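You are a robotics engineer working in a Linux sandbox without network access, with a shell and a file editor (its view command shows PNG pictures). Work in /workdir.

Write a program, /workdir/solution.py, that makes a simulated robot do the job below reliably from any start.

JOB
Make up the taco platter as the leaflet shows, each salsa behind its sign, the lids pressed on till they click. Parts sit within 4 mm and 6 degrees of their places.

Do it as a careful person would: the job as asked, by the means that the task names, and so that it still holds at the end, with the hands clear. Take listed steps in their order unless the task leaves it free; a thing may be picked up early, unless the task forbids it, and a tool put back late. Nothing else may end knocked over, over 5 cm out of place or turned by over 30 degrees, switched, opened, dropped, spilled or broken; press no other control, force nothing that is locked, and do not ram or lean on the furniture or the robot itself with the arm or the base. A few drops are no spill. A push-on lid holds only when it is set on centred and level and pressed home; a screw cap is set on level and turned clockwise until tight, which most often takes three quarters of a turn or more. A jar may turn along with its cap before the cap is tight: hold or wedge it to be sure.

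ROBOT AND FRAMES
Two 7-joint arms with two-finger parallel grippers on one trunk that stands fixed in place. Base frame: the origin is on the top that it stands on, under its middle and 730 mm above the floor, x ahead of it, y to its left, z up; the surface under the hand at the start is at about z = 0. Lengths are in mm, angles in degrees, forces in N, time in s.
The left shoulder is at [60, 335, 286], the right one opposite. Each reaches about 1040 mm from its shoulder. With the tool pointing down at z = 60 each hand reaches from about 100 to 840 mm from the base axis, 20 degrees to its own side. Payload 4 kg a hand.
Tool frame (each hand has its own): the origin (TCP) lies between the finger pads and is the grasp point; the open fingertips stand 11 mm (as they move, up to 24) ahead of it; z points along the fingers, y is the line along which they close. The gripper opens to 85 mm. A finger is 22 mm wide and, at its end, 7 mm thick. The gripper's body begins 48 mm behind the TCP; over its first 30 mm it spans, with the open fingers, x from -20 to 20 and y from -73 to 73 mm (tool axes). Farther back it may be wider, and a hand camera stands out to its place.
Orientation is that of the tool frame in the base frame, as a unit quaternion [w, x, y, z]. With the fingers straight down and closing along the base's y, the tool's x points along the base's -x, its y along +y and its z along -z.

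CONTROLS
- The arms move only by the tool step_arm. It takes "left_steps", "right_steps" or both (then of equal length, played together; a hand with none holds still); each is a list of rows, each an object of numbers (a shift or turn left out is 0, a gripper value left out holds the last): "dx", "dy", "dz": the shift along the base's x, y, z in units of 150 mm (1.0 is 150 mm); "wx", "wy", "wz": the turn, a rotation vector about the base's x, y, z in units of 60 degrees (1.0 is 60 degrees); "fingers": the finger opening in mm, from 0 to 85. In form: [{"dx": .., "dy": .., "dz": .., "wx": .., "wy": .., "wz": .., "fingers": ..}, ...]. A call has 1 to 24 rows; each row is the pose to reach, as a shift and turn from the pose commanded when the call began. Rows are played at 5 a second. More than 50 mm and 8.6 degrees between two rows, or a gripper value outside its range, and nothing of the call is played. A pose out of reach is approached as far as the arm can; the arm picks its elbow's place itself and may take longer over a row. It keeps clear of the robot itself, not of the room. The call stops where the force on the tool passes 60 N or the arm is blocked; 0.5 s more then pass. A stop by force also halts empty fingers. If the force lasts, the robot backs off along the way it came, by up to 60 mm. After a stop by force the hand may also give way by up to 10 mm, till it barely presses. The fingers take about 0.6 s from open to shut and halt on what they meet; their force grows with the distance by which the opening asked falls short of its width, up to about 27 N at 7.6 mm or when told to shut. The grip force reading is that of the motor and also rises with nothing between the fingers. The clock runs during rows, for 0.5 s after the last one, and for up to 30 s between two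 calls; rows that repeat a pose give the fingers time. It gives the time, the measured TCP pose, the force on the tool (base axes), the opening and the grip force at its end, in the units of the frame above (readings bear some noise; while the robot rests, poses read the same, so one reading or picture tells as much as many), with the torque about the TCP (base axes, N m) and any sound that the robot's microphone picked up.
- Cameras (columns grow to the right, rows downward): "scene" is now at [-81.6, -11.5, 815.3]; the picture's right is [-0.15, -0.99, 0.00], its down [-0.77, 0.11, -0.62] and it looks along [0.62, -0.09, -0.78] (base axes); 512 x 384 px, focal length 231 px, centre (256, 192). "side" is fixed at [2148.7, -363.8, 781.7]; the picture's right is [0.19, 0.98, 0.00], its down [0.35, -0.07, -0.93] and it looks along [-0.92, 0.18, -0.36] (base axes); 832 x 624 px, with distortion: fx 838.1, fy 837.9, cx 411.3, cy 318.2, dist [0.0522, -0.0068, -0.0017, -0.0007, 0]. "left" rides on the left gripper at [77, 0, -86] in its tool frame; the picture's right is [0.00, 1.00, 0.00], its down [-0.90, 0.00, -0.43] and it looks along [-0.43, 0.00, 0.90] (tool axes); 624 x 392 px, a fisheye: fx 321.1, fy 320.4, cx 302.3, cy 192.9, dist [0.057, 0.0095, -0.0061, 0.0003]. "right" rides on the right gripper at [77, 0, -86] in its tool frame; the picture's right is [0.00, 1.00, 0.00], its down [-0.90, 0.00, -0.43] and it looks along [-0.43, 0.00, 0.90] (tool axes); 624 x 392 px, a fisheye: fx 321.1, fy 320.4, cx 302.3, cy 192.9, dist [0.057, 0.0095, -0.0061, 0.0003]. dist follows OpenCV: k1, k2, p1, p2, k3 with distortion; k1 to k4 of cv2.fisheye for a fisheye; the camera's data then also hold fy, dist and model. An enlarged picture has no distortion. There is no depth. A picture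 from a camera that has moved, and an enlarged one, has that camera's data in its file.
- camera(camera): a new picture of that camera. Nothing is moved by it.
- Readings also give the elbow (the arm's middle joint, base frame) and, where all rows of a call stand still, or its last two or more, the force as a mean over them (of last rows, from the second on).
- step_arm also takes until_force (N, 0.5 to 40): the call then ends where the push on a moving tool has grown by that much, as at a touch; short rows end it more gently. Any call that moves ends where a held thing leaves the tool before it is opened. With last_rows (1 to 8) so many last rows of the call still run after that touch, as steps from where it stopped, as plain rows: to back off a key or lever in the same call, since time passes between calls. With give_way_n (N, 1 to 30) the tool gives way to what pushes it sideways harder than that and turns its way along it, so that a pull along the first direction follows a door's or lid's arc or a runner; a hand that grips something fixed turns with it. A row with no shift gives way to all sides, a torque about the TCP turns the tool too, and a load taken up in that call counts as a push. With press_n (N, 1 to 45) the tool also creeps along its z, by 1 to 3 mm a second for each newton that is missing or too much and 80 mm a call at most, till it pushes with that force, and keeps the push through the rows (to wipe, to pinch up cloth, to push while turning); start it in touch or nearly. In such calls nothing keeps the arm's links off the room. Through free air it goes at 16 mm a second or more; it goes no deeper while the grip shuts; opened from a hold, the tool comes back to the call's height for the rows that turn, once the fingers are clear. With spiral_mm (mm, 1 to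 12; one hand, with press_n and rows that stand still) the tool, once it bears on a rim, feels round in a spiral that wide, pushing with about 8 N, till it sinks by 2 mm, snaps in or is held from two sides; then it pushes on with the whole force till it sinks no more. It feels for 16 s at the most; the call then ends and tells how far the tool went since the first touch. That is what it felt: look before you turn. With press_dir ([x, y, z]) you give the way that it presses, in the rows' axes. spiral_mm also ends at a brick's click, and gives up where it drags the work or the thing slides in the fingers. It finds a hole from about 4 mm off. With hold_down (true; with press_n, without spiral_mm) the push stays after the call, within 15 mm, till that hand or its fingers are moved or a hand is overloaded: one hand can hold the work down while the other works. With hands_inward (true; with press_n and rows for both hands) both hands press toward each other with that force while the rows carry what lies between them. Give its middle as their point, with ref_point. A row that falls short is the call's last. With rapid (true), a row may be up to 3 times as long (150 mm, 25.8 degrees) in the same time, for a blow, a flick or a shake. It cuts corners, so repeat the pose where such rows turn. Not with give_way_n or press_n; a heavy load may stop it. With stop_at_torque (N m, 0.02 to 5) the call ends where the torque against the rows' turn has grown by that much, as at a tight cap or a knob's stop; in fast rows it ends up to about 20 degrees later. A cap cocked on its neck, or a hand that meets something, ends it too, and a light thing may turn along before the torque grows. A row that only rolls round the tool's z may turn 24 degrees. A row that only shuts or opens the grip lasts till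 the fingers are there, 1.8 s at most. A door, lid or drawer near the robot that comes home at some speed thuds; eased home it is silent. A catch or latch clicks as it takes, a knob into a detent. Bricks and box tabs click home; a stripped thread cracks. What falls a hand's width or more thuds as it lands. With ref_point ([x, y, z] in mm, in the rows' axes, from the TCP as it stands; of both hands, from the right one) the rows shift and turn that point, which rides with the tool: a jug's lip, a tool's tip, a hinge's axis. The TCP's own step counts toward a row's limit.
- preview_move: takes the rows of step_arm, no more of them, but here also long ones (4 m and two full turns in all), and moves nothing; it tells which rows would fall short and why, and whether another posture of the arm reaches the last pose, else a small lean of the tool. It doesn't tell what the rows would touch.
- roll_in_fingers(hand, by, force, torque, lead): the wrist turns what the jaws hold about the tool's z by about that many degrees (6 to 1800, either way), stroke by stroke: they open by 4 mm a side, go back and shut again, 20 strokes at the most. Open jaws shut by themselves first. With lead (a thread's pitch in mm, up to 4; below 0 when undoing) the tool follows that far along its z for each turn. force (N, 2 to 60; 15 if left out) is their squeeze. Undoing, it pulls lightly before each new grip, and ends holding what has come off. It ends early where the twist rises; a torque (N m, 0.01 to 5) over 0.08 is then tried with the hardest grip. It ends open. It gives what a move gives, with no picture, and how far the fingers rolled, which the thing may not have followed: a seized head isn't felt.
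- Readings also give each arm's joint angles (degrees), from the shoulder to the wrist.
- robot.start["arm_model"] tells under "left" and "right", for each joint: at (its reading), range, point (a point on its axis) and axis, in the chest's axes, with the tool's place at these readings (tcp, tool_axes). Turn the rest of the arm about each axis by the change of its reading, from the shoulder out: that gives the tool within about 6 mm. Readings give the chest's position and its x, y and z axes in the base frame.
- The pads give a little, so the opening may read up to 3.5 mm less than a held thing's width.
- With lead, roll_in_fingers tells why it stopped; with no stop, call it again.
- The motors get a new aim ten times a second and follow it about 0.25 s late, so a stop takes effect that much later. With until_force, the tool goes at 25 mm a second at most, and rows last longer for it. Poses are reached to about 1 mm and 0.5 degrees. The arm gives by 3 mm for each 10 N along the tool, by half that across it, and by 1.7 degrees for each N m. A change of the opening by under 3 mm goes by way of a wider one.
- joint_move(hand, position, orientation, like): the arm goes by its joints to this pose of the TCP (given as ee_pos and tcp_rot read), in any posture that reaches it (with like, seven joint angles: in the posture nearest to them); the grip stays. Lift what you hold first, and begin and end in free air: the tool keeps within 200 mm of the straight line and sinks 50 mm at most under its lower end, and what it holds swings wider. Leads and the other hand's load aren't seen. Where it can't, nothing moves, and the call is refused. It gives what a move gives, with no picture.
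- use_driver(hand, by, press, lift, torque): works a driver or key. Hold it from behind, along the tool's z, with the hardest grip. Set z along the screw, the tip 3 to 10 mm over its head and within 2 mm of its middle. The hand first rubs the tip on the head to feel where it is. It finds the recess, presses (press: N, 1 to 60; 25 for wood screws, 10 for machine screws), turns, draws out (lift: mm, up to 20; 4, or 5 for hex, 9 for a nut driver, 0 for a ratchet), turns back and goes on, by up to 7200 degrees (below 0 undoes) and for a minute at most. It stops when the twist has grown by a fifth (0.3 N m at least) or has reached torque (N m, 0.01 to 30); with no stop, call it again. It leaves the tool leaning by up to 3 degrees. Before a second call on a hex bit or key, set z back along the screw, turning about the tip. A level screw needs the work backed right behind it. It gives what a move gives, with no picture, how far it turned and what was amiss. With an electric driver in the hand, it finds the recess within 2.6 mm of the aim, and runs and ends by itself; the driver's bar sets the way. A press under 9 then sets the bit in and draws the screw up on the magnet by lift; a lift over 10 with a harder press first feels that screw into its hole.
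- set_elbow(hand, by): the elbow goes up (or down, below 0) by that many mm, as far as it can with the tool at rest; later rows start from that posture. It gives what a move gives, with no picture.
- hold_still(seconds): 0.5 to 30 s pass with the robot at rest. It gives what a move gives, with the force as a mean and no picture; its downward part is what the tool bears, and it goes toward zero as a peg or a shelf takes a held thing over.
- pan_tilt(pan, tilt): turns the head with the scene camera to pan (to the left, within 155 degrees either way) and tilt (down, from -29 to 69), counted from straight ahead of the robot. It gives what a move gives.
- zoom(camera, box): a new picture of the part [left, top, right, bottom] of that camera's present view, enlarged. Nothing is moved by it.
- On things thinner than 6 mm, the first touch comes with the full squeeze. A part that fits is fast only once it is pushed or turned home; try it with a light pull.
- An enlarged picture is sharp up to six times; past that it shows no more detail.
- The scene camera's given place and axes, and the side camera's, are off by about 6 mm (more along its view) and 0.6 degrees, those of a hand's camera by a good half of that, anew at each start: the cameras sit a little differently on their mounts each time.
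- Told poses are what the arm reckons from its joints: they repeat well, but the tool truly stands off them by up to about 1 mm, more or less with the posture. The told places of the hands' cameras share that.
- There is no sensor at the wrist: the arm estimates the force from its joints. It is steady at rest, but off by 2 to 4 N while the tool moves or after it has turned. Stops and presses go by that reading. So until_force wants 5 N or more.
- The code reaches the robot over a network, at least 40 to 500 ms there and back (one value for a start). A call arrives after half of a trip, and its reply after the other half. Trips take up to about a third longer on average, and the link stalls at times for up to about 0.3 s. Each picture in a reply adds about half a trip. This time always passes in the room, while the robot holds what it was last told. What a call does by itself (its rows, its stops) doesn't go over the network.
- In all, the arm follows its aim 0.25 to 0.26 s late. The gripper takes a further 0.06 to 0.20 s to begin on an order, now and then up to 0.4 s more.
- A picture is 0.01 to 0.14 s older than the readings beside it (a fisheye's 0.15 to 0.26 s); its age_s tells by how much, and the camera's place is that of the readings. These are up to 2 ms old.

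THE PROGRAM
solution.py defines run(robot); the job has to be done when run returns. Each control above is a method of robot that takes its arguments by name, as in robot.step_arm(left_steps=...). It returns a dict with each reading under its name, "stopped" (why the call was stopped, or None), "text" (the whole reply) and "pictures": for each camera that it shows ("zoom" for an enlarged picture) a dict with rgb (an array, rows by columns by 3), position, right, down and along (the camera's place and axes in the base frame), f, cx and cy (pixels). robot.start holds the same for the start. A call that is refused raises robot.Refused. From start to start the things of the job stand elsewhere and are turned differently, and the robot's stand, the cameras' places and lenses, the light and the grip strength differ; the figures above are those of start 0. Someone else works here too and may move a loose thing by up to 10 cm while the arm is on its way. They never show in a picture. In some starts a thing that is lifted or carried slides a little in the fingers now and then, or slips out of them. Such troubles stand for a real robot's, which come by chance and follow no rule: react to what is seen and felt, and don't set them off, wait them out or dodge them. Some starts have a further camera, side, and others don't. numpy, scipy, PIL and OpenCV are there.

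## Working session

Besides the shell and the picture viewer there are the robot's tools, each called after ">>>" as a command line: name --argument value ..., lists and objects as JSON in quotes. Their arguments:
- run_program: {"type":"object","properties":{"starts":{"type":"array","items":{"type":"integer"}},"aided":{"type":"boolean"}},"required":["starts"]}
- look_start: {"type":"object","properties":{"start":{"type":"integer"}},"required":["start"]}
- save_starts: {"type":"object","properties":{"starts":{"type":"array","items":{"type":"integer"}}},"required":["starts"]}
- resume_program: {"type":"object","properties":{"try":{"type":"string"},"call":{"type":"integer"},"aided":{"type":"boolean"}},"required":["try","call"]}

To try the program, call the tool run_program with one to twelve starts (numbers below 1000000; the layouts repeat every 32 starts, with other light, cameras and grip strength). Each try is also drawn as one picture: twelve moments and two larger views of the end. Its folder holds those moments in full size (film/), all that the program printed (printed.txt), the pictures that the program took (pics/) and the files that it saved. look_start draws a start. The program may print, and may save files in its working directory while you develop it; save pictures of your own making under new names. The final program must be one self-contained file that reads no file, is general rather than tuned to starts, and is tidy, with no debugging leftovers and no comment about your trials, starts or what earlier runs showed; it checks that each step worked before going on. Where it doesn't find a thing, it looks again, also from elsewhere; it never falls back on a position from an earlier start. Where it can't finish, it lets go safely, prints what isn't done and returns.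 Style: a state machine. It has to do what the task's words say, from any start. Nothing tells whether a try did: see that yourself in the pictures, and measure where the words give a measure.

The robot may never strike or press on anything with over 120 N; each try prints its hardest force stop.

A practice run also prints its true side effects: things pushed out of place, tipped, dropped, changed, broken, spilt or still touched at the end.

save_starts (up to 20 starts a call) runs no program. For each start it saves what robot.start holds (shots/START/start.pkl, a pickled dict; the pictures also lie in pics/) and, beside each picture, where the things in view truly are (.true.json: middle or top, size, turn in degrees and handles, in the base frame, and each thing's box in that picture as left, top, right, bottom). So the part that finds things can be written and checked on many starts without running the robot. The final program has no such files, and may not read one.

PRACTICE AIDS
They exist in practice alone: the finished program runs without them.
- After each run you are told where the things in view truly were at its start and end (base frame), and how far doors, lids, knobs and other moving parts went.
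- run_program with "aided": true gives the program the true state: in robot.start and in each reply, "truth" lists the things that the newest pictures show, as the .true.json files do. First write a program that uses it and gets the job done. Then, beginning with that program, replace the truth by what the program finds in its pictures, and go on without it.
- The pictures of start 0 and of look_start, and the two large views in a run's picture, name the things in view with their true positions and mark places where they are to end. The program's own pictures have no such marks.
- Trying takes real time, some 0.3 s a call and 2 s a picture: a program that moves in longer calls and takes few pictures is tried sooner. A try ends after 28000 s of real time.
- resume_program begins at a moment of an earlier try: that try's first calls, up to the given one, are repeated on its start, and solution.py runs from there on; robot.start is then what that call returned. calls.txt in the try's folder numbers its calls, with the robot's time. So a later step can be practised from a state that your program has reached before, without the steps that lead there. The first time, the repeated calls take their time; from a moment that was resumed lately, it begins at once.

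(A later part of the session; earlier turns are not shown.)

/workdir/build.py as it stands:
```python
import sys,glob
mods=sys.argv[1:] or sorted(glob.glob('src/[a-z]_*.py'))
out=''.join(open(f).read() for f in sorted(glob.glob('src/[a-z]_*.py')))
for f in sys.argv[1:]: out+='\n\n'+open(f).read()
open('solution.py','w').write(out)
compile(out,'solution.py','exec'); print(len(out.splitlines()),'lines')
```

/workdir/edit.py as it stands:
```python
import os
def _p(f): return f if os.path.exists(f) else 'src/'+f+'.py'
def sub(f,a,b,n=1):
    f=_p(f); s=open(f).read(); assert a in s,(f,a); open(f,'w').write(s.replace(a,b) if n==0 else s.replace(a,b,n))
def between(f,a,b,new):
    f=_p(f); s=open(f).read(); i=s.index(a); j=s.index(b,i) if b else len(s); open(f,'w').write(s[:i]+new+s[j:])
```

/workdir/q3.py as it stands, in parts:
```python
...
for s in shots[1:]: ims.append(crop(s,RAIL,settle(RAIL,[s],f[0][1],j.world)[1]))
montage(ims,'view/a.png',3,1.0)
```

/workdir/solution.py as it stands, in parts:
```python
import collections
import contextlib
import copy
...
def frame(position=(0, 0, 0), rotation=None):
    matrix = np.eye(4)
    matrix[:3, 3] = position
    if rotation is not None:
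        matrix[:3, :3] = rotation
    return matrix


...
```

```bash
cd /workdir && cat src/i_job.py
```

```text
# ---------------------------------------------------------------- the job

# What the numerical routines raise on a picture or a pose that they can make nothing of.
BAD_DATA = (ValueError, IndexError, ArithmeticError, QhullError, cv2.error)


class State(enum.Enum):
    SURVEY = enum.auto()
    CHOOSE = enum.auto()
    SEARCH = enum.auto()
    APPROACH = enum.auto()
    TAKE = enum.auto()
    HAND_OVER = enum.auto()
    PUT = enum.auto()
    RELEASE = enum.auto()
    RECOVER = enum.auto()
    INSPECT = enum.auto()
    FINISH = enum.auto()
    DONE = enum.auto()


class Job:
    """The state machine: each state is a method that returns the next state."""
    MOST_SETBACKS, MOST_INSPECTIONS = 9, 3

    def __init__(self, robot):
        self.rig = Rig(robot)
        self.hands = list(self.rig.hands.values())
        self.scout = Scout(self.rig)
        self.places, self.place, self.porter, self.lost_at = [], None, None, None
        self.setbacks, self.failed_grips = collections.Counter(), collections.defaultdict(list)
        self.inspections = 0
        self.state = State.SURVEY

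    @property
    def world(self):
        return self.scout.world

    def run(self):
        while self.state is not State.DONE:
            try:
                self.state = getattr(self, self.state.name.lower())()
            except (Setback, *BAD_DATA) as setback:
                print(f"Setback in {self.state.name}: {setback}.")
                self.state = self.after_setback()

    def after_setback(self):
        self.setbacks[self.place] += 1
        if self.state is State.FINISH:
            return State.DONE
        return State.FINISH if self.setbacks[self.place] > self.MOST_SETBACKS else State.RECOVER

    def survey(self):
        scout = self.scout
        if scout.world is None:
            scout.find_bench()
        for hand in self.hands:
            if hand not in scout.calibrated:
                scout.calibrate(hand)
        if scout.order is None:
            scout.read_leaflet(self.hands[-1 - self.setbacks[None] % 2])
        scout.take_stock(SURVEY_YAWS[0])
        if any(scout.missing(kind) for kind, _ in KIT):
            scout.take_stock(SURVEY_YAWS[1])
        scout.world.note_holders()
        self.places = platter(scout.order)
        return State.CHOOSE

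    def choose(self):
        """Picks the next place, the thing for it and the way to bring it there."""
        self.porter, self.place = None, next((place for place in self.places if place.thing is None), None)
        if self.place is None:
            return State.INSPECT
        target = self.place.pose(self.world)
        loose = [thing for thing in self.world.things if thing.kind is self.place.kind and thing.place is None]
        loose.sort(key=lambda thing: np.linalg.norm(thing.middle - target[:3, 3]) + 1000 * self.scout.doubt(thing) + 5 * thing.tilt)
        if not loose:
            return State.SEARCH
        for thing in loose:
            if thing.kind is not LID and misfit(thing, target) < 1:
                return self.fill(thing)
        for route in (self.direct_route, self.route_by_stopover, self.route_as_it_lies):
            for thing in loose:
                self.porter = route(thing, target)
                if self.porter:
                    return State.APPROACH
        self.lost_at = loose[0].middle
        self.world.forget(loose[0])
        raise Setback(f"no hand can bring the {self.place.kind.title} to its place")

    def fill(self, thing):
        self.place.thing, thing.place = thing, self.place
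        return State.CHOOSE

    def leg(self, thing, place):
        """Who brings a thing to a place: one hand, or two in turn for a thing that has tipped over."""
        world, failed = self.world, self.failed_grips[self.place]
        target, solids = place.pose(world), world.solids(thing)
        grip = plan_grip(self.hands, thing, target, solids, failed)
        options = [Porter(self.scout, thing, place, grip, failed)] if grip else []
        for fallen, (giver, taker) in itertools.product(thing.fallen_forms(), itertools.permutations(self.hands)):
            handover = Handover(world, giver, taker, fallen.kind, target, solids)
            grip = handover.pick(fallen, failed)
            options += [Giver(self.scout, thing, place, grip, failed, handover)] if grip else []
        return min(options, key=lambda porter: porter.grip.cost, default=None)

    def direct_route(self, thing, target):
        return self.leg(thing, self.place)

    def route_by_stopover(self, thing, target):
        """The first leg of a way by a spot where the thing is gripped anew: for a sign, an empty slot."""
        if thing.kind in SIGNS.values():
            slots = [place.pose(self.world) for place in self.places if place.kind in SIGNS.values() and place.thing is None]
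            return self.first_leg(thing, slots, target)
        return next(filter(None, (self.first_leg(thing, spots, target) for spots in self.spots_for(thing, thing.kind))), None)

    def route_as_it_lies(self, thing, target):
        """The first leg of a way by which a thing that has tipped over is first laid where there is more room."""
        world, failed = self.world, self.failed_grips[self.place]
        for fallen in thing.fallen_forms():
            for pose in itertools.chain.from_iterable(self.spots_for(thing, fallen.kind)):
                grip = plan_grip(self.hands, fallen, pose, world.solids(thing), failed)
                if grip and self.leg(Thing(thing.kind, pose @ fallen.kind.own), self.place):
                    return Porter(self.scout, thing, stopover(world, fallen.kind, pose), grip, failed)
        return None

    def spots_for(self, thing, kind):
        """Yields the bare spots on the thing's side of the board, then those on the other."""
        side = np.sign(thing.middle[1] - self.world.board[1, 3])
        for clutter in map(self.scout.clutter, (side, -side)):
            yield bare_spots(self.world, kind, clutter, self.world.solids(thing))[:16]

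    def first_leg(self, thing, spots, target):
        options = []
        for pose in spots:
            second = plan_grip(self.hands, Thing(thing.kind, pose), target, self.world.solids(thing))
            porter = second and self.leg(thing, stopover(self.world, thing.kind, pose))
            if porter:
                options.append((porter.grip.cost + second.cost + len(options), porter))
            if len(options) == 3:
                break
        return min(options, key=lambda option: option[0])[1] if options else None

    def search(self):
        """Looks for the missing thing near where it was lost, then over the whole bench from several sides."""
        scout, kind = self.scout, self.place.kind
        lost_at, self.lost_at = self.lost_at, None
        if lost_at is not None:
            seated = Thing(kind, self.place.pose(self.world))
            seated.seat = seated.pose
            if np.linalg.norm(seated.middle - lost_at) < 60 and scout.confirm(seated):
                self.world.things.append(seated)
            else:
                scout.look_round(lost_at)
        if scout.missing(kind):
            scout.take_stock(SURVEY_YAWS[self.setbacks[self.place] % len(SURVEY_YAWS)], upset=True)
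        if not any(thing.kind is kind and thing.place is None for thing in self.world.things):
            scout.misses += 1
            raise Setback(f"the {kind.title} is not in sight")
        scout.misses = 0
        return State.CHOOSE

    def approach(self):
        self.porter.approach()
        return State.TAKE

    def take(self):
        self.porter.take()
        return State.HAND_OVER if isinstance(self.porter, Giver) else State.PUT

    def hand_over(self):
        giver = self.porter
        self.porter = giver.hand_over()
        self.scout.working = self.porter.hand
        giver.withdraw(giver)
        self.porter.check_grip()
        return State.PUT

    def put(self):
        self.porter.put()
        return State.RELEASE

    def release(self):
        porter, thing = self.porter, self.porter.thing
        seated = porter.release()
        if porter.place is not self.place:
            return State.CHOOSE
        if seated:
            return self.fill(thing)
        print(f"The {thing.kind.title} is off its place and is set anew.")
        self.failed_grips[self.place].append(porter.grip)
        self.setbacks[self.place] += 1
        return State.CHOOSE if self.setbacks[self.place] <= self.MOST_SETBACKS else State.FINISH

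    def recover(self):
        """Frees the hand, putting back what it holds, and strikes off the thing so that it is sought anew."""
        porter, self.porter = self.porter, None
        if porter and porter.clicked:
            self.fill(porter.thing)
            self.free_hand(porter)
        elif porter:
            self.failed_grips[self.place].append(porter.grip)
            self.free_hand(porter)
            self.lost_at = porter.thing.middle
            self.world.forget(porter.thing)
        elif self.scout.working:
            self.scout.back_off()
        if not self.places:
            return State.SURVEY
        return State.CHOOSE if self.lost_at is None else State.SEARCH

    @staticmethod
    def free_hand(porter):
        for remedy in (porter.put_back, porter.set_down):
            if porter.holding and not porter.clicked:
                try:
                    remedy()
                except Setback as setback:
                    print(f"Setback while setting the {porter.kind.title} down: {setback}.")
        try:
            porter.let_go()
        except Setback as setback:
            print(f"Setback while letting go: {setback}.")

    def inspect(self):
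        """Looks the platter over and reopens each place whose thing is seen to be off. Clicked lids stay."""
        self.inspections += 1
        world, covered = self.world, [place.landmark for place in self.places]
        covered += [place for place in self.places if place.kind is LID]
        for y in (-85.0, 85.0):
            shot = self.scout.view_area(world.on_bench(15, y, 50), (135, 110), 290.0, (-20, 0, 20))
            board = fit(BOARD, [world.masked(shot)], world.board, (2, 2, 0.7, 0.15, 0.15, 0.5), (3, 2, 1.5, 1, 0.8))
            shot.told = world.board @ inverse(board) @ shot.told
            for place in self.places:
                if place.thing and place not in covered and carry(inverse(world.board), place.thing.middle)[1] * y > 0:
                    self.reopen_if_off(place, shot)
        undone = any(place.thing is None for place in self.places)
        return State.CHOOSE if undone and self.inspections <= self.MOST_INSPECTIONS else State.FINISH

    def reopen_if_off(self, place, shot):
        """Takes a close look at a thing that does not seem to sit right, and believes that."""
        thing, seat = place.thing, place.pose(self.world)
        with contextlib.suppress(Setback):
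            measure(thing, [shot], self.world)
            if misfit(thing, seat) < 1.1:
                return
        thing.pose = thing.seat = seat
        if not self.scout.confirm(thing):
            self.world.forget(thing)
            self.lost_at = thing.middle
        if thing not in self.world.things or misfit(thing, seat) > 1.1:
            print(f"The {place.name} is off its place.")
            place.thing = thing.place = None

    def finish(self):
        if self.porter:
            self.free_hand(self.porter)
        for hand in self.hands if self.world else ():
            try:
                self.scout.park(hand)
            except Setback as setback:
                print(f"Setback while parking: {setback}.")
        undone = [place.name for place in self.places if place.thing is None] if self.places else ["the whole platter"]
        print(f"Not done: {', '.join(undone)}." if undone else "The platter is made up.")
        return State.DONE


def run(robot):
    Job(robot).run()
```

```bash
cd /workdir && cat src/g_grips.py
```

```text
# ---------------------------------------------------------------- choosing how to hold a thing

CRUISE, WORST_GRIP = 96.0, 60.0


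class Place:
    """Where a thing is to rest: an offset from a landmark, which is another place or the board.

    `lip` is how far above its seat the thing first meets what guides it in.
    """

    def __init__(self, name, kind, offset, lip, landmark=None):
        self.name, self.kind, self.offset, self.lip, self.landmark = name, kind, offset, lip, landmark
        self.thing = None

    def pose(self, world):
        return (world.board if self.landmark is None else self.landmark.thing.pose) @ self.offset


def stopover(world, kind, pose):
    return Place("stopover", kind, inverse(world.board) @ pose, SLOT_HEIGHT)


class Grip:
    """One way to take a thing and set it down: `hold` is the tool's pose in the thing's frame.

    The spins turn that frame about its own axis; the gaps are the fingers' room on either side.
    """

    def __init__(self, cost, hand, hold, take, put):
        self.cost, self.hand, self.hold = cost, hand, hold
        (self.take_spin, self.take_gap), (self.put_spin, self.put_gap) = take, put


def hold_on(kind, contact, lean):
    """The tool's pose on a thing, with the pads' lowest corner at its floor and close under the contact."""
    rotation = aimed(0.0, lean)
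    sin, cos, way = np.sin(np.radians(abs(lean))), np.cos(np.radians(lean)), 1.0 if lean >= 0 else -1.0
    depth = (contact[2] - kind.floor - 11 * sin) / cos
    ahead = max(depth * sin - 11 * cos, -2.5 * cos / max(sin, 1e-6))
    corner = np.array([contact[0] + way * ahead, contact[1], kind.floor])
    return frame(corner - rotation @ (-way * 11, 0, tip_depth(kind.width)), rotation)


@functools.cache
def holds(kind, contacts, rolls=(0.0,)):
    """The tool's poses on a kind of thing with their costs, the straightest first."""
    count, found = int(kind.most_lean / 5), []
    shares = np.arange(-count, count + 1) / max(count, 1)
    sides = (0, 180) if len(kind.spins()) == 1 else (0,)
    for share, contact, roll, side in itertools.product(shares, contacts, rolls, sides):
        lean, contact = share * kind.most_lean, turn(Z, side) @ contact
        rolled = frame(contact, turn(X, roll)) @ frame(-contact)
        found.append((6 * share ** 2 + 0.04 * max(0.0, -lean) + abs(roll), spin(side) @ rolled @ hold_on(kind, contact, lean)))
    return sorted(found, key=lambda option: option[0])


def lifted(tool, rise):
    """The tool raised in the plane of its pads."""
    way = Z - tool[:3, 1] * np.clip(tool[2, 1], -0.5, 0.5)
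    return shifted(tool, way * rise / way[2])


def over(tool, load=None):
    """The tool raised until its fingers and its load clear everything that stands on the bench."""
    points = np.array([(x, y, 24.0) for x in (-11, 11) for y in (-45, 45)])
    lowest = carry(tool, points if load is None else np.vstack([points, load]))[:, 2].min()
    return lifted(tool, max(CRUISE - lowest, 12.0))


def drawn_back(tool, by=65.0):
    return tool @ frame((0, 0, -by))


def rate(hand, tool, width, load, solids):
    """The cost of gripping or letting go at a tool pose, and the gap that the fingers can open by."""
    high = over(tool, load)
    strain = max(hand.strain(tool), hand.strain(high))
    if strain > 1:
        return np.inf, 0.0
    ramp = [lifted(tool, rise) for rise in (0, 10, 22, 40)] + [high]
    fixed = np.vstack([carry_balls(tool, gripper_balls(width)), hand.arm_balls(tool), hand.arm_balls(high)])
    best = (np.inf, 0.0)
    for gap in (9.0, 6.0, 3.5):
        body = gripper_balls(width + 2 * gap)
        room = clearance(solids, np.vstack([fixed] + [carry_balls(pose, body) for pose in ramp]), 4.0)
        if room > -3:
            best = min(best, (6 * strain ** 2 + 0.35 * (9 - gap) + 0.7 * (4 - room) ** 2, gap))
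        if room >= 4:
            break
    return best


def best_spin(hand, kind, hold, pose, spins, solids, bound, laden=False):
    """The cost of holding a thing at a pose, with its best spin and gap; None for these where it exceeds the bound."""
    options, load = [], carry(inverse(hold), kind.corners) if laden else None
    for degrees in spins if bound > 0 else ():
        tool = pose @ spin(degrees) @ hold
        ease = 0.006 * abs(hand.twist(tool)) + (angle_between(tool[:3, 2], -Z) / 40) ** 2 + 20 * tool[2, 1] ** 2
        ease += 0.04 * max(0.0, 12 - hand.slope(shifted(tool, 90 * Z)))
        options.append((ease + 6 * hand.strain(tool) ** 2, ease, degrees, tool))
    found = (bound, None)
    for least, ease, degrees, tool in sorted(options, key=lambda option: option[0]):
        if least < found[0]:
            cost, gap = rate(hand, tool, kind.width, load, solids)
            found = min(found, (cost + ease, (degrees, gap)), key=lambda option: option[0])
    return found


def shunned(hand, hold, failed):
    return sum(2.0 for grip in failed if grip.hand is hand and angle_apart(grip.hold, hold) < 8)


def plan_grip(hands, thing, target, solids, failed=()):
    """The best grip by which one hand can bring a thing to a pose, or None; it shuns grips like the failed ones."""
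    kind, best = thing.kind, None
    for (base, hold), hand in itertools.product(holds(kind, kind.grip_at, kind.rolls), hands):
        base += shunned(hand, hold, failed)
        bound = (best.cost if best else WORST_GRIP) - base
        put_cost, put = best_spin(hand, kind, hold, target, kind.spins(), solids, bound, laden=True)
        take_cost, take = best_spin(hand, kind, hold, thing.pose, kind.spins(), solids, bound - put_cost)
        if take:
            best = Grip(base + put_cost + take_cost, hand, hold, take, put)
    return best


class Handover:
    """Plans how one hand picks up a fallen thing and the other takes it over to bring it to a pose."""
    GAP, COST = 7.0, 3.0

    def __init__(self, world, giver, taker, kind, target, solids):
        self.giver, self.taker, self.kind, self.solids = giver, taker, kind, solids
        self.point = np.array([np.clip(world.board[0, 3] - 185, 400, 500), 0.0, 180.0])
        self.puts = []
        for base, hold in holds(kind.proper, kind.proper.catch_at or kind.proper.grip_at):
            cost, put = best_spin(taker, kind.proper, hold, target, kind.proper.spins(), solids, WORST_GRIP, laden=True)
            self.puts += [(base + cost, hold, put)] * (put is not None)
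        self.puts.sort(key=lambda option: option[0])

    def pick(self, thing, failed):
        """The giver's best grip, or None."""
        takes, best = [], None
        for base, hold in holds(self.kind, self.kind.grip_at) if self.puts else ():
            cost, take = best_spin(self.giver, self.kind, hold, thing.pose, self.kind.spins(), self.solids, WORST_GRIP)
            takes += [(base + cost + shunned(self.giver, hold, failed), hold, take)] * (take is not None)
        for cost, hold, take in sorted(takes, key=lambda option: option[0]):
            catch, _ = self.catch(hold, (best.cost if best else WORST_GRIP) - self.COST - cost)
            if catch:
                best = Grip(self.COST + cost + catch.cost, self.giver, hold, take, (0.0, self.GAP))
        return best

    def catch(self, given, bound=WORST_GRIP):
        """The taker's best grip on a thing that the giver holds at `given`, and the giver's tool pose for it."""
        proper, given, best = self.kind.proper, inverse(self.kind.own) @ given, (None, None)
        hindrance = gripper_solids(given, self.kind.width, self.kind.width + 2 * self.GAP)
        body = np.vstack([gripper_balls(proper.width), gripper_balls(proper.width + 2 * self.GAP)])
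        for (base, hold, put), degrees in itertools.product(self.puts, proper.spins()):
            caught = spin(degrees) @ hold
            apt = base < bound and angle_between(given[:3, 2], caught[:3, 2]) < 128
            room = clearance(hindrance, carry_balls(caught, body), 12.0) if apt else 0.0
            for yaw in (0, -20, 20, -40, 40) if room > 3 else ():
                meeting = self.meeting(given, caught, yaw)
                cost = base + 0.03 * abs(yaw) + 0.08 * (12 - room) ** 2
                if cost < bound:
                    cost += self.effort(self.giver, meeting @ given) + self.effort(self.taker, meeting @ caught)
                if cost < bound:
                    bound, best = cost, (Grip(cost, self.taker, hold, (degrees, self.GAP), put), meeting @ given)
        return best

    def meeting(self, given, caught, yaw):
        """The thing's pose at which both tools lean alike, each toward its own side."""
        up, across = unit(-given[:3, 2] - caught[:3, 2]), unit(caught[:3, 2] - given[:3, 2]) * self.giver.outward
        return frame(self.point, turn(Z, yaw) @ np.array([np.cross(across, up), across, up]))

    def effort(self, hand, tool):
        strain = max(hand.strain(tool), hand.strain(drawn_back(tool)))
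        if strain > 0.9 or clearance(self.solids, np.vstack([carry_balls(tool, gripper_balls(85.0)), hand.arm_balls(tool)])) < 10:
            return np.inf
        return 6 * strain ** 2 + 0.006 * abs(hand.twist(tool))


def bare_spots(world, kind, clutter, solids):
    """Poses in which a thing can rest on the bare mat, the roomiest first and none much like another."""
    found = []
    for x, y in itertools.product(np.arange(MAT[0][0] + 45, MAT[0][1] - 40, 20), np.arange(MAT[1][0] + 50, MAT[1][1] - 45, 20)):
        point = world.on_bench(x, y, MAT_TOP)
        inside = np.all((point[:2] > clutter[:, :2].min(0)) & (point[:2] < clutter[:, :2].max(0)))
        if inside and clearance(solids, np.r_[point[:2], MAT_TOP + 12, 0.0][None]) > 5:
            near = clutter[np.linalg.norm(clutter[:, :2] - point[:2], axis=1) < kind.radius + 50]
            for attitude in kind.attitudes(kind.tilts()[0], 45.0):
                pose = frame(point, world.board[:3, :3]) @ attitude
                room = clearance(Thing(kind, pose).solids(), near, 45.0) if len(near) else 45.0
                found += [(room - 0.02 * abs(y), pose)] * (room > 10)
    spots = []
    for _, pose in sorted(found, key=lambda option: -option[0]):
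        if all(np.linalg.norm(pose[:3, 3] - spot[:3, 3]) > 90 or angle_apart(pose, spot) > 20 for spot in spots):
            spots.append(pose)
    return spots


def platter(order):
    """The places of the platter, in the order of the leaflet's steps."""
    rack = Place("rack", RACK, frame((*RACK_AT, 0)), PIN_HEIGHT)
    rail = Place("rail", RAIL, frame((*RAIL_AT, 0)), PIN_HEIGHT)
    tacos = [Place(f"taco {k + 1}", TACO, frame((0, y, 3)), 28.0, rack) for k, y in enumerate(VALLEYS[::-1])]
    limes = [Place(f"lime {k + 1}", LIME, frame((x, y, 0)), 7.0) for k, (x, y) in enumerate(RINGS[::-1])]
    cups = [Place(f"{colour} cup", CUPS[colour], frame((0, y, 0)), 14.0, rail) for colour, y in zip(order, STATIONS)]
    lids = [Place(f"lid of the {cup.name}", LID, frame((0, 0, LID_SEAT)), 9.0, cup) for cup in cups]
    signs = [Place(f"{colour} sign", SIGNS[colour], frame((SLOT_X, y, 0)), SLOT_HEIGHT) for colour, y in zip(order, STATIONS)]
    return [rack, rail] + tacos + limes + cups + lids + signs
```

```bash
cd /workdir && cat > ed6.py <<'EOF'
from edit import *
sub('a_geom','import collections\n','''"""Makes up the taco platter that the leaflet shows.

The hand cameras are calibrated on the serving board, the leaflet is read, and the parts are found by fitting
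models of their edges to the pictures. A state machine (`Job`) then brings each part to its place in the
leaflet's order, checks it there, and seeks and sets it anew if it slipped, tipped or was moved.
Lengths are in mm and angles in degrees; poses are 4 x 4 matrices in the base frame.
"""
import collections
''')
EOF
python ed6.py; rm -rf scen; python build.py && cp solution.py final_044.py && cp -r src src_044 && python -m pyflakes solution.py 2>&1 | head; grep -nE "open\(|pickle|truth|dbg|start[0-9]|imwrite" solution.py
```

```text
2405 lines
python3.13: No module named pyflakes
```

>>> run_program --starts '[160,165,170,175,180,185]'

```text
start 160: the program ran to its end; ended at 756 s after 445 calls; force stops 0; side effects: none; picture: runs/044_start160/film.png
truly, at the start (base frame, mm): serving board middle [629.0, -89.0, 28.0], turned 90.0 degrees; steel taco rack middle [450.0, -477.0, 28.0], turned -98.0 degrees; black salsa rail middle [444.0, -90.0, 19.0], turned 90.0 degrees; beef taco middle [671.0, -489.0, 38.0], turned 90.0 degrees; beef taco middle [671.0, -409.0, 38.0], turned 90.0 degrees; beef taco middle [670.0, -329.0, 38.0], turned 90.0 degrees; lime half middle [546.0, -395.0, 24.0], turned 8.0 degrees; lime half middle [598.0, -566.0, 15.0], turned 141.0 degrees; red salsa cup middle [624.0, 216.0, 33.0], turned -53.0 degrees; red salsa sign middle [612.0, 326.0, 34.0], turned 90.0 degrees; green salsa cup middle [735.0, 142.0, 33.0], turned 144.0 degrees; green salsa sign middle [462.0, 325.0, 34.0], turned 90.0 degrees; orange salsa cup middle [550.0, 402.0, 21.0], turned -17.0 degrees; orange salsa sign middle [687.0, 326.0, 34.0], turned 90.0 degrees; white salsa cup middle [673.0, 403.0, 21.0], turned 32.0 degrees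; white salsa sign middle [537.0, 326.0, 34.0], turned 90.0 degrees
truly, at the end (base frame, mm): serving board middle [629.0, -89.0, 28.0], turned 90.0 degrees; steel taco rack middle [581.0, -131.0, 44.0], turned -90.0 degrees; black salsa rail middle [682.0, -88.0, 35.0], turned 90.0 degrees; beef taco middle [581.0, -197.0, 57.0], turned 90.0 degrees; beef taco middle [581.0, -131.0, 57.0], turned 90.0 degrees; beef taco middle [581.0, -64.0, 57.0], turned 90.0 degrees; lime half middle [611.0, 39.0, 40.0], turned 39.0 degrees; lime half middle [548.0, 39.0, 40.0], turned 20.0 degrees; red salsa cup middle [683.0, -199.0, 49.0], turned -84.0 degrees; red salsa sign middle [729.0, -199.0, 50.0], turned 90.0 degrees; green salsa cup middle [683.0, -126.0, 49.0], turned 130.0 degrees; green salsa sign middle [728.0, -125.0, 50.0], turned -90.0 degrees; orange salsa cup middle [682.0, -51.0, 49.0], turned -77.0 degrees; orange salsa sign middle [729.0, -51.0, 50.0], turned 90.0 degrees; white salsa cup middle [681.0, 23.0, 49.0], turned 47.0 degrees; white salsa sign middle [728.0, 22.0, 50.0], turned 90.0 degrees
The platter is made up.

start 165: the program ran to its end; ended at 724 s after 451 calls; force stops 0; side effects: none; picture: runs/044_start165/film.png
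truly, at the start (base frame, mm): serving board middle [573.0, -16.0, 28.0], turned 90.0 degrees; steel taco rack middle [295.0, -305.0, 25.0], turned -170.0 degrees; black salsa rail middle [388.0, -17.0, 19.0], turned 90.0 degrees; beef taco middle [615.0, -416.0, 38.0], turned 90.0 degrees; beef taco middle [615.0, -336.0, 38.0], turned 90.0 degrees; beef taco middle [614.0, -256.0, 38.0], turned 90.0 degrees; lime half middle [505.0, -505.0, 12.0], turned -62.0 degrees; lime half middle [589.0, -496.0, 12.0], turned -56.0 degrees; red salsa cup middle [561.0, 219.0, 33.0], turned 90.0 degrees; red salsa sign middle [556.0, 399.0, 34.0], turned 90.0 degrees; green salsa cup middle [646.0, 219.0, 33.0], turned 90.0 degrees; green salsa sign middle [406.0, 398.0, 34.0], turned 90.0 degrees; orange salsa cup middle [567.0, 327.0, 33.0], turned 171.0 degrees; orange salsa sign middle [631.0, 399.0, 34.0], turned 90.0 degrees; white salsa cup middle [454.0, 476.0, 21.0], turned -113.0 degrees; white salsa sign middle [481.0, 398.0, 34.0], turned 90.0 degrees
truly, at the end (base frame, mm): serving board middle [573.0, -16.0, 28.0], turned 90.0 degrees; steel taco rack middle [525.0, -58.0, 44.0], turned 90.0 degrees; black salsa rail middle [625.0, -16.0, 35.0], turned 90.0 degrees; beef taco middle [526.0, -125.0, 57.0], turned 90.0 degrees; beef taco middle [525.0, -58.0, 57.0], turned 90.0 degrees; beef taco middle [525.0, 8.0, 57.0], turned 90.0 degrees; lime half middle [492.0, 111.0, 40.0], turned -93.0 degrees; lime half middle [554.0, 111.0, 40.0], turned 79.0 degrees; red salsa cup middle [627.0, -128.0, 49.0], turned 60.0 degrees; red salsa sign middle [673.0, -127.0, 50.0], turned 90.0 degrees; green salsa cup middle [625.0, -53.0, 49.0], turned 75.0 degrees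; green salsa sign middle [672.0, -52.0, 50.0], turned -90.0 degrees; orange salsa cup middle [624.0, 21.0, 49.0], turned 156.0 degrees; orange salsa sign middle [672.0, 21.0, 50.0], turned 90.0 degrees; white salsa cup middle [624.0, 95.0, 49.0], turned -98.0 degrees; white salsa sign middle [672.0, 95.0, 50.0], turned 90.0 degrees
The platter is made up.

start 170: the program ran to its end; ended at 815 s after 494 calls; force stops 0; side effects: none; picture: runs/044_start170/film.png
truly, at the start (base frame, mm): serving board middle [565.0, -75.0, 28.0], turned 90.0 degrees; steel taco rack middle [333.0, -430.0, 28.0], turned -122.0 degrees; black salsa rail middle [380.0, -75.0, 19.0], turned 90.0 degrees; beef taco middle [605.0, -475.0, 38.0], turned 90.0 degrees; beef taco middle [605.0, -395.0, 38.0], turned 90.0 degrees; beef taco middle [605.0, -315.0, 38.0], turned 90.0 degrees; lime half middle [487.0, -553.0, 14.0], turned -15.0 degrees; lime half middle [484.0, -297.0, 24.0], turned -24.0 degrees; red salsa cup middle [293.0, 182.0, 21.0], turned -110.0 degrees; red salsa sign middle [550.0, 340.0, 34.0], turned 90.0 degrees; green salsa cup middle [678.0, 199.0, 33.0], turned 129.0 degrees; green salsa sign middle [400.0, 340.0, 34.0], turned 90.0 degrees; orange salsa cup middle [451.0, 438.0, 21.0], turned -179.0 degrees; orange salsa sign middle [625.0, 340.0, 34.0], turned 90.0 degrees; white salsa cup middle [681.0, 421.0, 21.0], turned -105.0 degrees; white salsa sign middle [475.0, 340.0, 34.0], turned 90.0 degrees
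truly, at the end (base frame, mm): serving board middle [565.0, -75.0, 28.0], turned 90.0 degrees; steel taco rack middle [517.0, -116.0, 44.0], turned -90.0 degrees; black salsa rail middle [617.0, -75.0, 35.0], turned 90.0 degrees; beef taco middle [516.0, -183.0, 57.0], turned 90.0 degrees; beef taco middle [517.0, -116.0, 57.0], turned 90.0 degrees; beef taco middle [517.0, -49.0, 57.0], turned 89.0 degrees; lime half middle [484.0, 53.0, 40.0], turned -45.0 degrees; lime half middle [547.0, 53.0, 40.0], turned 20.0 degrees; red salsa cup middle [618.0, -186.0, 49.0], turned -34.0 degrees; red salsa sign middle [665.0, -186.0, 50.0], turned 90.0 degrees; green salsa cup middle [619.0, -113.0, 49.0], turned 99.0 degrees; green salsa sign middle [663.0, -112.0, 50.0], turned -90.0 degrees; orange salsa cup middle [618.0, -38.0, 49.0], turned -32.0 degrees; orange salsa sign middle [665.0, -38.0, 50.0], turned 90.0 degrees; white salsa cup middle [617.0, 37.0, 49.0], turned -90.0 degrees; white salsa sign middle [664.0, 36.0, 50.0], turned 90.0 degrees
Setback in PUT: the left arm was stopped (stopped in row 11 (left hand): the held thing left the tool; the commanded pose is now the measured one).
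The white sign is off its place and is set anew.
The platter is made up.

start 175: the program ran to its end; ended at 756 s after 487 calls; force stops 0; side effects: none; picture: runs/044_start175/film.png
truly, at the start (base frame, mm): serving board middle [615.0, -75.0, 28.0], turned 90.0 degrees; steel taco rack middle [446.0, -420.0, 28.0], turned -13.0 degrees; black salsa rail middle [430.0, -75.0, 19.0], turned 90.0 degrees; beef taco middle [640.0, -572.0, 26.0], turned 114.0 degrees; beef taco middle [655.0, -395.0, 38.0], turned 90.0 degrees; beef taco middle [655.0, -315.0, 38.0], turned 90.0 degrees; lime half middle [728.0, -468.0, 24.0], turned 68.0 degrees; lime half middle [511.0, -551.0, 15.0], turned 170.0 degrees; red salsa cup middle [336.0, 236.0, 21.0], turned 171.0 degrees; red salsa sign middle [600.0, 340.0, 34.0], turned 90.0 degrees; green salsa cup middle [690.0, 160.0, 33.0], turned 90.0 degrees; green salsa sign middle [450.0, 340.0, 34.0], turned 90.0 degrees; orange salsa cup middle [666.0, 417.0, 21.0], turned 111.0 degrees; orange salsa sign middle [675.0, 340.0, 34.0], turned 90.0 degrees; white salsa cup middle [668.0, 232.0, 33.0], turned -13.0 degrees; white salsa sign middle [525.0, 340.0, 34.0], turned 90.0 degrees
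truly, at the end (base frame, mm): serving board middle [615.0, -75.0, 28.0], turned 90.0 degrees; steel taco rack middle [567.0, -117.0, 44.0], turned -90.0 degrees; black salsa rail middle [668.0, -75.0, 35.0], turned 90.0 degrees; beef taco middle [566.0, -183.0, 57.0], turned 90.0 degrees; beef taco middle [567.0, -117.0, 57.0], turned 90.0 degrees; beef taco middle [567.0, -51.0, 57.0], turned 90.0 degrees; lime half middle [597.0, 53.0, 40.0], turned 112.0 degrees; lime half middle [534.0, 54.0, 40.0], turned 34.0 degrees; red salsa cup middle [669.0, -185.0, 49.0], turned 112.0 degrees; red salsa sign middle [714.0, -186.0, 50.0], turned 90.0 degrees; green salsa cup middle [668.0, -112.0, 49.0], turned 54.0 degrees; green salsa sign middle [715.0, -112.0, 50.0], turned -90.0 degrees; orange salsa cup middle [669.0, -39.0, 49.0], turned 6.0 degrees; orange salsa sign middle [715.0, -38.0, 50.0], turned 90.0 degrees; white salsa cup middle [668.0, 36.0, 49.0], turned -28.0 degrees; white salsa sign middle [714.0, 36.0, 50.0], turned 90.0 degrees
Setback in APPROACH: the green cup is not seen where it was.
The green sign is off its place and is set anew.
The platter is made up.

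start 180: the program ran to its end; ended at 954 s after 523 calls; force stops 0; side effects: none; picture: runs/044_start180/film.png
truly, at the start (base frame, mm): serving board middle [626.0, 74.0, 28.0], turned 90.0 degrees; steel taco rack middle [442.0, -251.0, 28.0], turned 90.0 degrees; black salsa rail middle [441.0, 74.0, 19.0], turned 90.0 degrees; beef taco middle [667.0, -326.0, 38.0], turned 90.0 degrees; beef taco middle [612.0, -245.0, 38.0], turned -89.0 degrees; beef taco middle [667.0, -166.0, 38.0], turned 90.0 degrees; lime half middle [593.0, -406.0, 12.0], turned 155.0 degrees; lime half middle [355.0, -271.0, 12.0], turned 52.0 degrees; red salsa cup middle [560.0, 577.0, 21.0], turned -10.0 degrees; red salsa sign middle [610.0, 489.0, 34.0], turned 90.0 degrees; green salsa cup middle [620.0, 394.0, 33.0], turned 73.0 degrees; green salsa sign middle [460.0, 489.0, 34.0], turned 90.0 degrees; orange salsa cup middle [351.0, 415.0, 21.0], turned -116.0 degrees; orange salsa sign middle [685.0, 489.0, 34.0], turned 90.0 degrees; white salsa cup middle [735.0, 556.0, 27.0], turned 115.0 degrees; white salsa sign middle [535.0, 489.0, 34.0], turned 90.0 degrees
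truly, at the end (base frame, mm): serving board middle [626.0, 74.0, 28.0], turned 90.0 degrees; steel taco rack middle [578.0, 31.0, 44.0], turned 90.0 degrees; black salsa rail middle [679.0, 74.0, 35.0], turned 90.0 degrees; beef taco middle [578.0, -35.0, 57.0], turned 90.0 degrees; beef taco middle [578.0, 32.0, 57.0], turned -90.0 degrees; beef taco middle [578.0, 98.0, 57.0], turned 90.0 degrees; lime half middle [546.0, 202.0, 40.0], turned -70.0 degrees; lime half middle [608.0, 201.0, 40.0], turned -156.0 degrees; red salsa cup middle [680.0, -36.0, 49.0], turned 140.0 degrees; red salsa sign middle [726.0, -36.0, 50.0], turned 90.0 degrees; green salsa cup middle [680.0, 37.0, 49.0], turned 44.0 degrees; green salsa sign middle [726.0, 37.0, 50.0], turned 90.0 degrees; orange salsa cup middle [679.0, 111.0, 49.0], turned 109.0 degrees; orange salsa sign middle [726.0, 111.0, 50.0], turned 90.0 degrees; white salsa cup middle [679.0, 183.0, 49.0], turned -51.0 degrees; white salsa sign middle [725.0, 186.0, 50.0], turned 90.0 degrees
Setback in TAKE: the rail is not between the fingers.
The red sign is off its place and is set anew.
The green sign is off its place and is set anew.
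The platter is made up.

start 185: the program ran to its end; ended at 845 s after 489 calls; force stops 0; side effects: none; picture: runs/044_start185/film.png
truly, at the start (base frame, mm): serving board middle [565.0, -25.0, 28.0], turned 90.0 degrees; steel taco rack middle [313.0, -380.0, 27.0], turned -115.0 degrees; black salsa rail middle [380.0, -25.0, 19.0], turned 90.0 degrees; beef taco middle [588.0, -524.0, 26.0], turned 79.0 degrees; beef taco middle [605.0, -345.0, 38.0], turned 90.0 degrees; beef taco middle [605.0, -265.0, 38.0], turned 90.0 degrees; lime half middle [496.0, -435.0, 24.0], turned 163.0 degrees; lime half middle [467.0, -339.0, 24.0], turned 27.0 degrees; red salsa cup middle [542.0, 262.0, 33.0], turned -71.0 degrees; red salsa sign middle [550.0, 390.0, 34.0], turned 90.0 degrees; green salsa cup middle [642.0, 476.0, 21.0], turned -49.0 degrees; green salsa sign middle [400.0, 390.0, 34.0], turned 90.0 degrees; orange salsa cup middle [663.0, 259.0, 33.0], turned -151.0 degrees; orange salsa sign middle [625.0, 390.0, 34.0], turned 90.0 degrees; white salsa cup middle [536.0, 470.0, 21.0], turned -80.0 degrees; white salsa sign middle [475.0, 390.0, 34.0], turned 90.0 degrees
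truly, at the end (base frame, mm): serving board middle [565.0, -25.0, 28.0], turned 90.0 degrees; steel taco rack middle [517.0, -66.0, 44.0], turned -90.0 degrees; black salsa rail middle [618.0, -24.0, 35.0], turned 90.0 degrees; beef taco middle [517.0, -133.0, 57.0], turned 90.0 degrees; beef taco middle [517.0, -66.0, 57.0], turned 90.0 degrees; beef taco middle [516.0, 0.0, 57.0], turned 90.0 degrees; lime half middle [485.0, 103.0, 40.0], turned -137.0 degrees; lime half middle [547.0, 103.0, 40.0], turned 72.0 degrees; red salsa cup middle [618.0, -135.0, 49.0], turned -129.0 degrees; red salsa sign middle [665.0, -136.0, 50.0], turned 90.0 degrees; green salsa cup middle [619.0, -61.0, 49.0], turned 86.0 degrees; green salsa sign middle [665.0, -62.0, 50.0], turned -90.0 degrees; orange salsa cup middle [617.0, 14.0, 49.0], turned 179.0 degrees; orange salsa sign middle [665.0, 12.0, 50.0], turned 90.0 degrees; white salsa cup middle [616.0, 87.0, 49.0], turned -65.0 degrees; white salsa sign middle [665.0, 86.0, 50.0], turned 90.0 degrees
Setback in APPROACH: the red cup is not seen where it was.
The green sign is off its place and is set anew.
The platter is made up.
```

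```bash
cd /workdir; cat v1.py | head -40; python v1.py runs/044_*; sed -n '/^def sign_outline/,/^def /p' src/c_parts.py; grep -n "SIGNS =" -A4 src/c_parts.py; ls runs/044_start160 runs/044_start160/film
```

```text
from lk import *
for run in sys.argv[1:]:
    T={}
    for f in sorted(glob.glob(run+'/pics/*.look'),key=lambda f:int(f.split('/')[-1][:-5]))[-4:]:
        for t in pickle.load(open(f,'rb'))['truth'] or []:
            T[t['name'],round(t['centre'][0]/30),round(t['centre'][1]/30)]=t
    T=list(T.values()); b=[t for t in T if 'board' in t['name']][0]
    w=World(frame(b['centre'],turn(Z,wrapped(b['yaw']-90,180)))); out={}
    P=platter(SALSAS)
    for p in P:
        p.thing=Thing(p.kind,p.pose(w))
        if p.kind is LID: continue
        c=[t for t in T if p.kind.name in t['name'] and (p.kind.colour or '') in t['name'] and ('rack' in t['name'])==(p.kind is RACK)]
        t=min(c,key=lambda t:np.linalg.norm(np.array(t['centre'])-p.thing.middle))
        out.setdefault(p.kind.name,[]).append('%.1f/%d'%(np.linalg.norm(np.array(t['centre'])-p.thing.middle),t['tilt']))
    print(run[5:],' | '.join(k+' '+' '.join(v) for k,v in out.items()))
344:SIGNS = {colour: Sign(colour) for colour in SALSAS}
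345-FALLEN = [
346-    Fallen(TACO, frame((0, 25.5, 22), turn(X, 90)), rests=(-12,),
347-           width=51.0, grip_at=((-18, 0, 36), (18, 0, 36)), floor=19.0, most_lean=20.0),
348-    Fallen(TACO, frame((0, 22.9, 8.7), turn(X, 50)),
runs/044_start160:
calls.txt
film
film.png
pics
printed.txt
solution.py

runs/044_start160/film:
00_0s.png
01_31s.png
02_65s.png
03_118s.png
04_149s.png
05_188s.png
06_248s.png
07_308s.png
08_386s.png
09_479s.png
10_631s.png
11_756s.pngTraceback (most recent call last):
  File "/workdir/v1.py", line 7, in <module>
    T=list(T.values()); b=[t for t in T if 'board' in t['name']][0]
                          ~~~~~~~~~~~~~~~~~~~~~~~~~~~~~~~~~~~~~~^^^
IndexError: list index out of range
```

View /workdir/runs/044_start160/film.png

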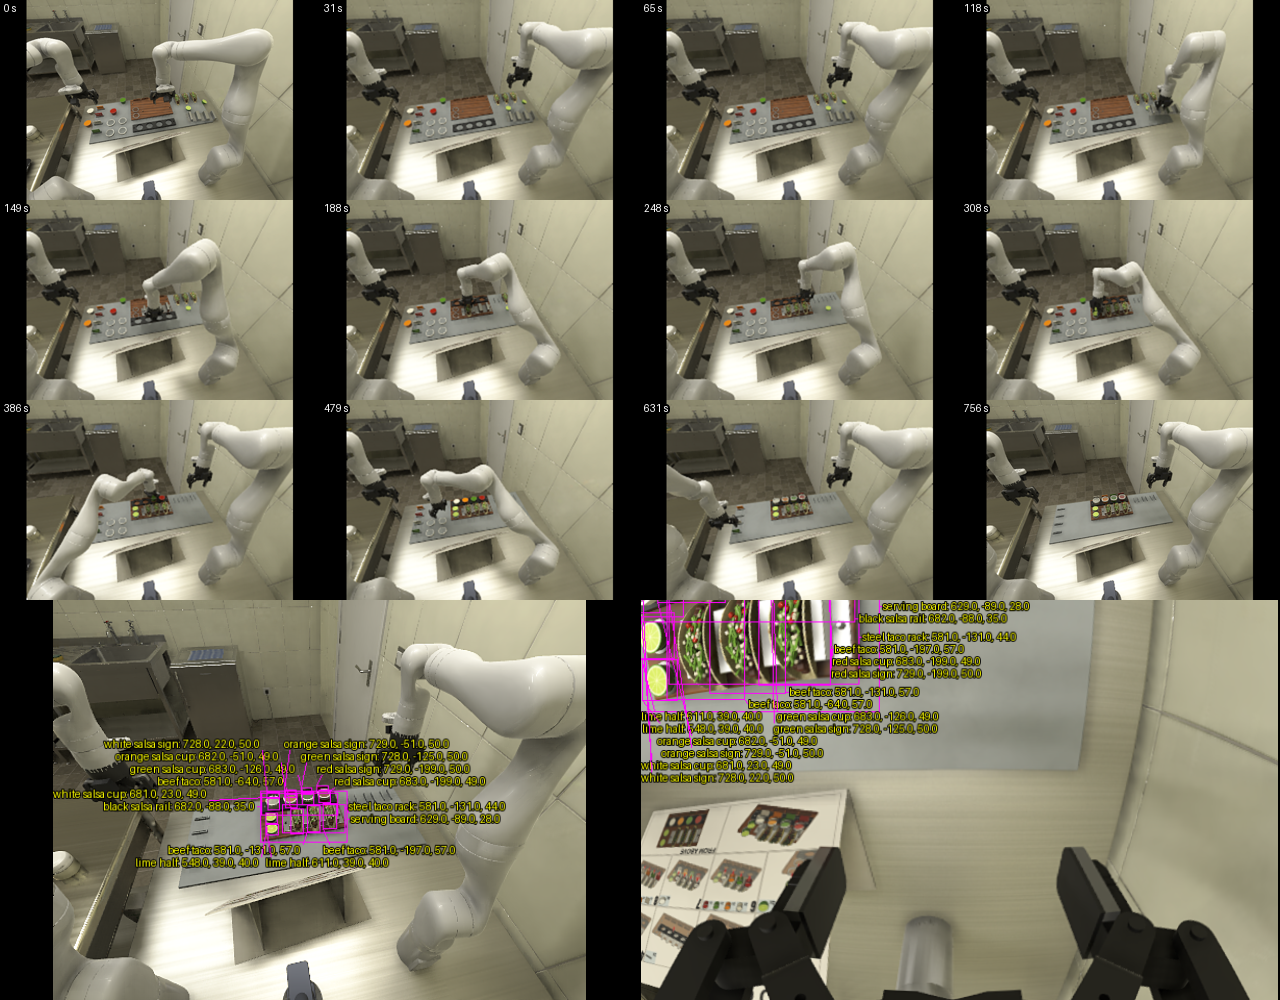

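```bash
cd /workdir && sed -n '/^class Sign/,/^class /p' src/c_parts.py; cat > f1.py <<'EOF'
import sys,glob,cv2,numpy as np
rows=[]
for run in sys.argv[1:]:
    fs=sorted(glob.glob(run+'/pics/*_zoom.png'),key=lambda f:int(f.split('/')[-1].split('_')[0]))[-2:]
    ims=[cv2.imread(f) for f in fs[::-1]]
    ims=[cv2.resize(i,(int(i.shape[1]*330/i.shape[0]),330),interpolation=cv2.INTER_AREA) for i in ims]
    r=np.hstack(ims); r=np.pad(r,((0,4),(0,max(0,900-r.shape[1])),(0,0)))[:,:900]
    cv2.putText(r,run.split('start')[1],(5,25),0,0.8,(0,255,255),2); rows.append(r)
if len(rows)%2: rows.append(rows[0]*0)
cv2.imwrite('view/a.png',np.vstack([np.hstack(rows[k:k+2]) for k in range(0,len(rows),2)]))
EOF
python f1.py runs/044_*; grep -c -i "snap\|click" runs/044_*/calls.txt; head -3 runs/044_start160/calls.txt | cut -c1-300
```

```text
class Sign(Kind):
    name, width, grip_at, floor = "sign", 50.0, ((0, 0, 35),), 21.0
    most_lean, sway = 42.0, (0.4, 1.5, 0.3, 0.3, 5, 0.8)
    rocks, gropes = (0.0, -8.0, 8.0), (0.0, 1.3, -1.3, 2.6, -2.6)
    tips_about, rests, upsets = Y, (0, 90), (25, 50, 72)

    def __init__(self, colour):
        self.colour = colour
        super().__init__()

    def build(self, shape):
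        """The foot counts only when seen face on, as when lying flat; a holder or a slot hides it."""
        tint = TINTS[self.colour]
        shaded_tint, shaded_colour = (0.0, "pale") if self.colour == "white" else (tint, self.colour)
        for side in (-1, 1):
            x, face, flat = side * 1.5, side * X, unit(side * X - 1.2 * Z)
            shape.line((x, -25, 44), (x, 25, 44), 20, Z, face, inward=-face - 0.5 * Z, tint=tint)
            shape.line((x, -25, 0), (x, 25, 0), 20, flat, inward=Z, tint=tint, faint=55)
            for end in (-1, 1):
                shape.line((x, end * 25, 16), (x, end * 25, 44), 10, face, end * Y, inward=-end * Y, tint=shaded_tint)
                shape.line((x, end * 25, 0), (x, end * 25, 16), 6, flat, inward=-end * Y, tint=tint, faint=55)
            shape.patch([(x, y, z) for y in (-18, 0, 18) for z in (5, 22)], flat, self.colour)
            shape.line((-1.5, side * 25, 44), (1.5, side * 25, 44), 4, inward=-side * Y, tint=shaded_tint)
        for z, colour in ((39, shaded_colour), (43.7, self.colour)):
            shape.patch([(0, y, z) for y in range(-22, 23, 6)], 0 * Z, colour)
        return [box_corners((-1.5, 1.5), (-25, 25), (0, 44))]

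    def righted(self, pose, shot):
        """Both faces bear the word in their upper half, which tells a flat sign's top from its foot."""
        if abs(pose[2, 2]) > 0.8:
            return pose
        band = np.array([(0, y, z) for y in np.arange(-19, 19, 0.7) for z in (26, 28, 30, 32)])
        options = [pose, pose @ frame((0, 0, 44), turn(X, 180))]
        return max(options, key=lambda option: shot.sample(shot.project(carry(option, band))).std(axis=0).sum())

    def gripped(self, opening):
        """The silhouette with the foot; the pads cover a sliver of the upper sides."""
        shape, tint = Outline(), 0.0 if self.colour == "white" else TINTS[self.colour]
        for side in (-1, 1):
            x, face = side * 1.5, side * X
            shape.line((x, -23, 44), (x, 23, 44), 16, Z, face - 0.03 * Z, inward=-face - 0.5 * Z, tint=tint, rule=ONE)
            shape.line((x, -24, 0), (x, 24, 0), 16, face + 0.05 * Z, inward=Z - 0.5 * face, tint=tint)
            shape.line((-1.5, side * 24.6, 44), (1.5, side * 24.6, 44), 3, inward=-side * Y, tint=TINTS[self.colour])
            for end in (-1, 1):
                for half, low, high in ((25, 0, 18), (24.6, 26, 44)):
                    shape.line((x, end * half, low), (x, end * half, high), 8, face, inward=-end * Y, tint=TINTS[self.colour])
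        return shape


class Fallen(Kind):
runs/044_start160/calls.txt:0
runs/044_start165/calls.txt:0
runs/044_start170/calls.txt:0
runs/044_start175/calls.txt:0
runs/044_start180/calls.txt:0
runs/044_start185/calls.txt:0
1 1.1 s step_arm
2 2.4 s step_arm
3 7.6 s step_arm
```

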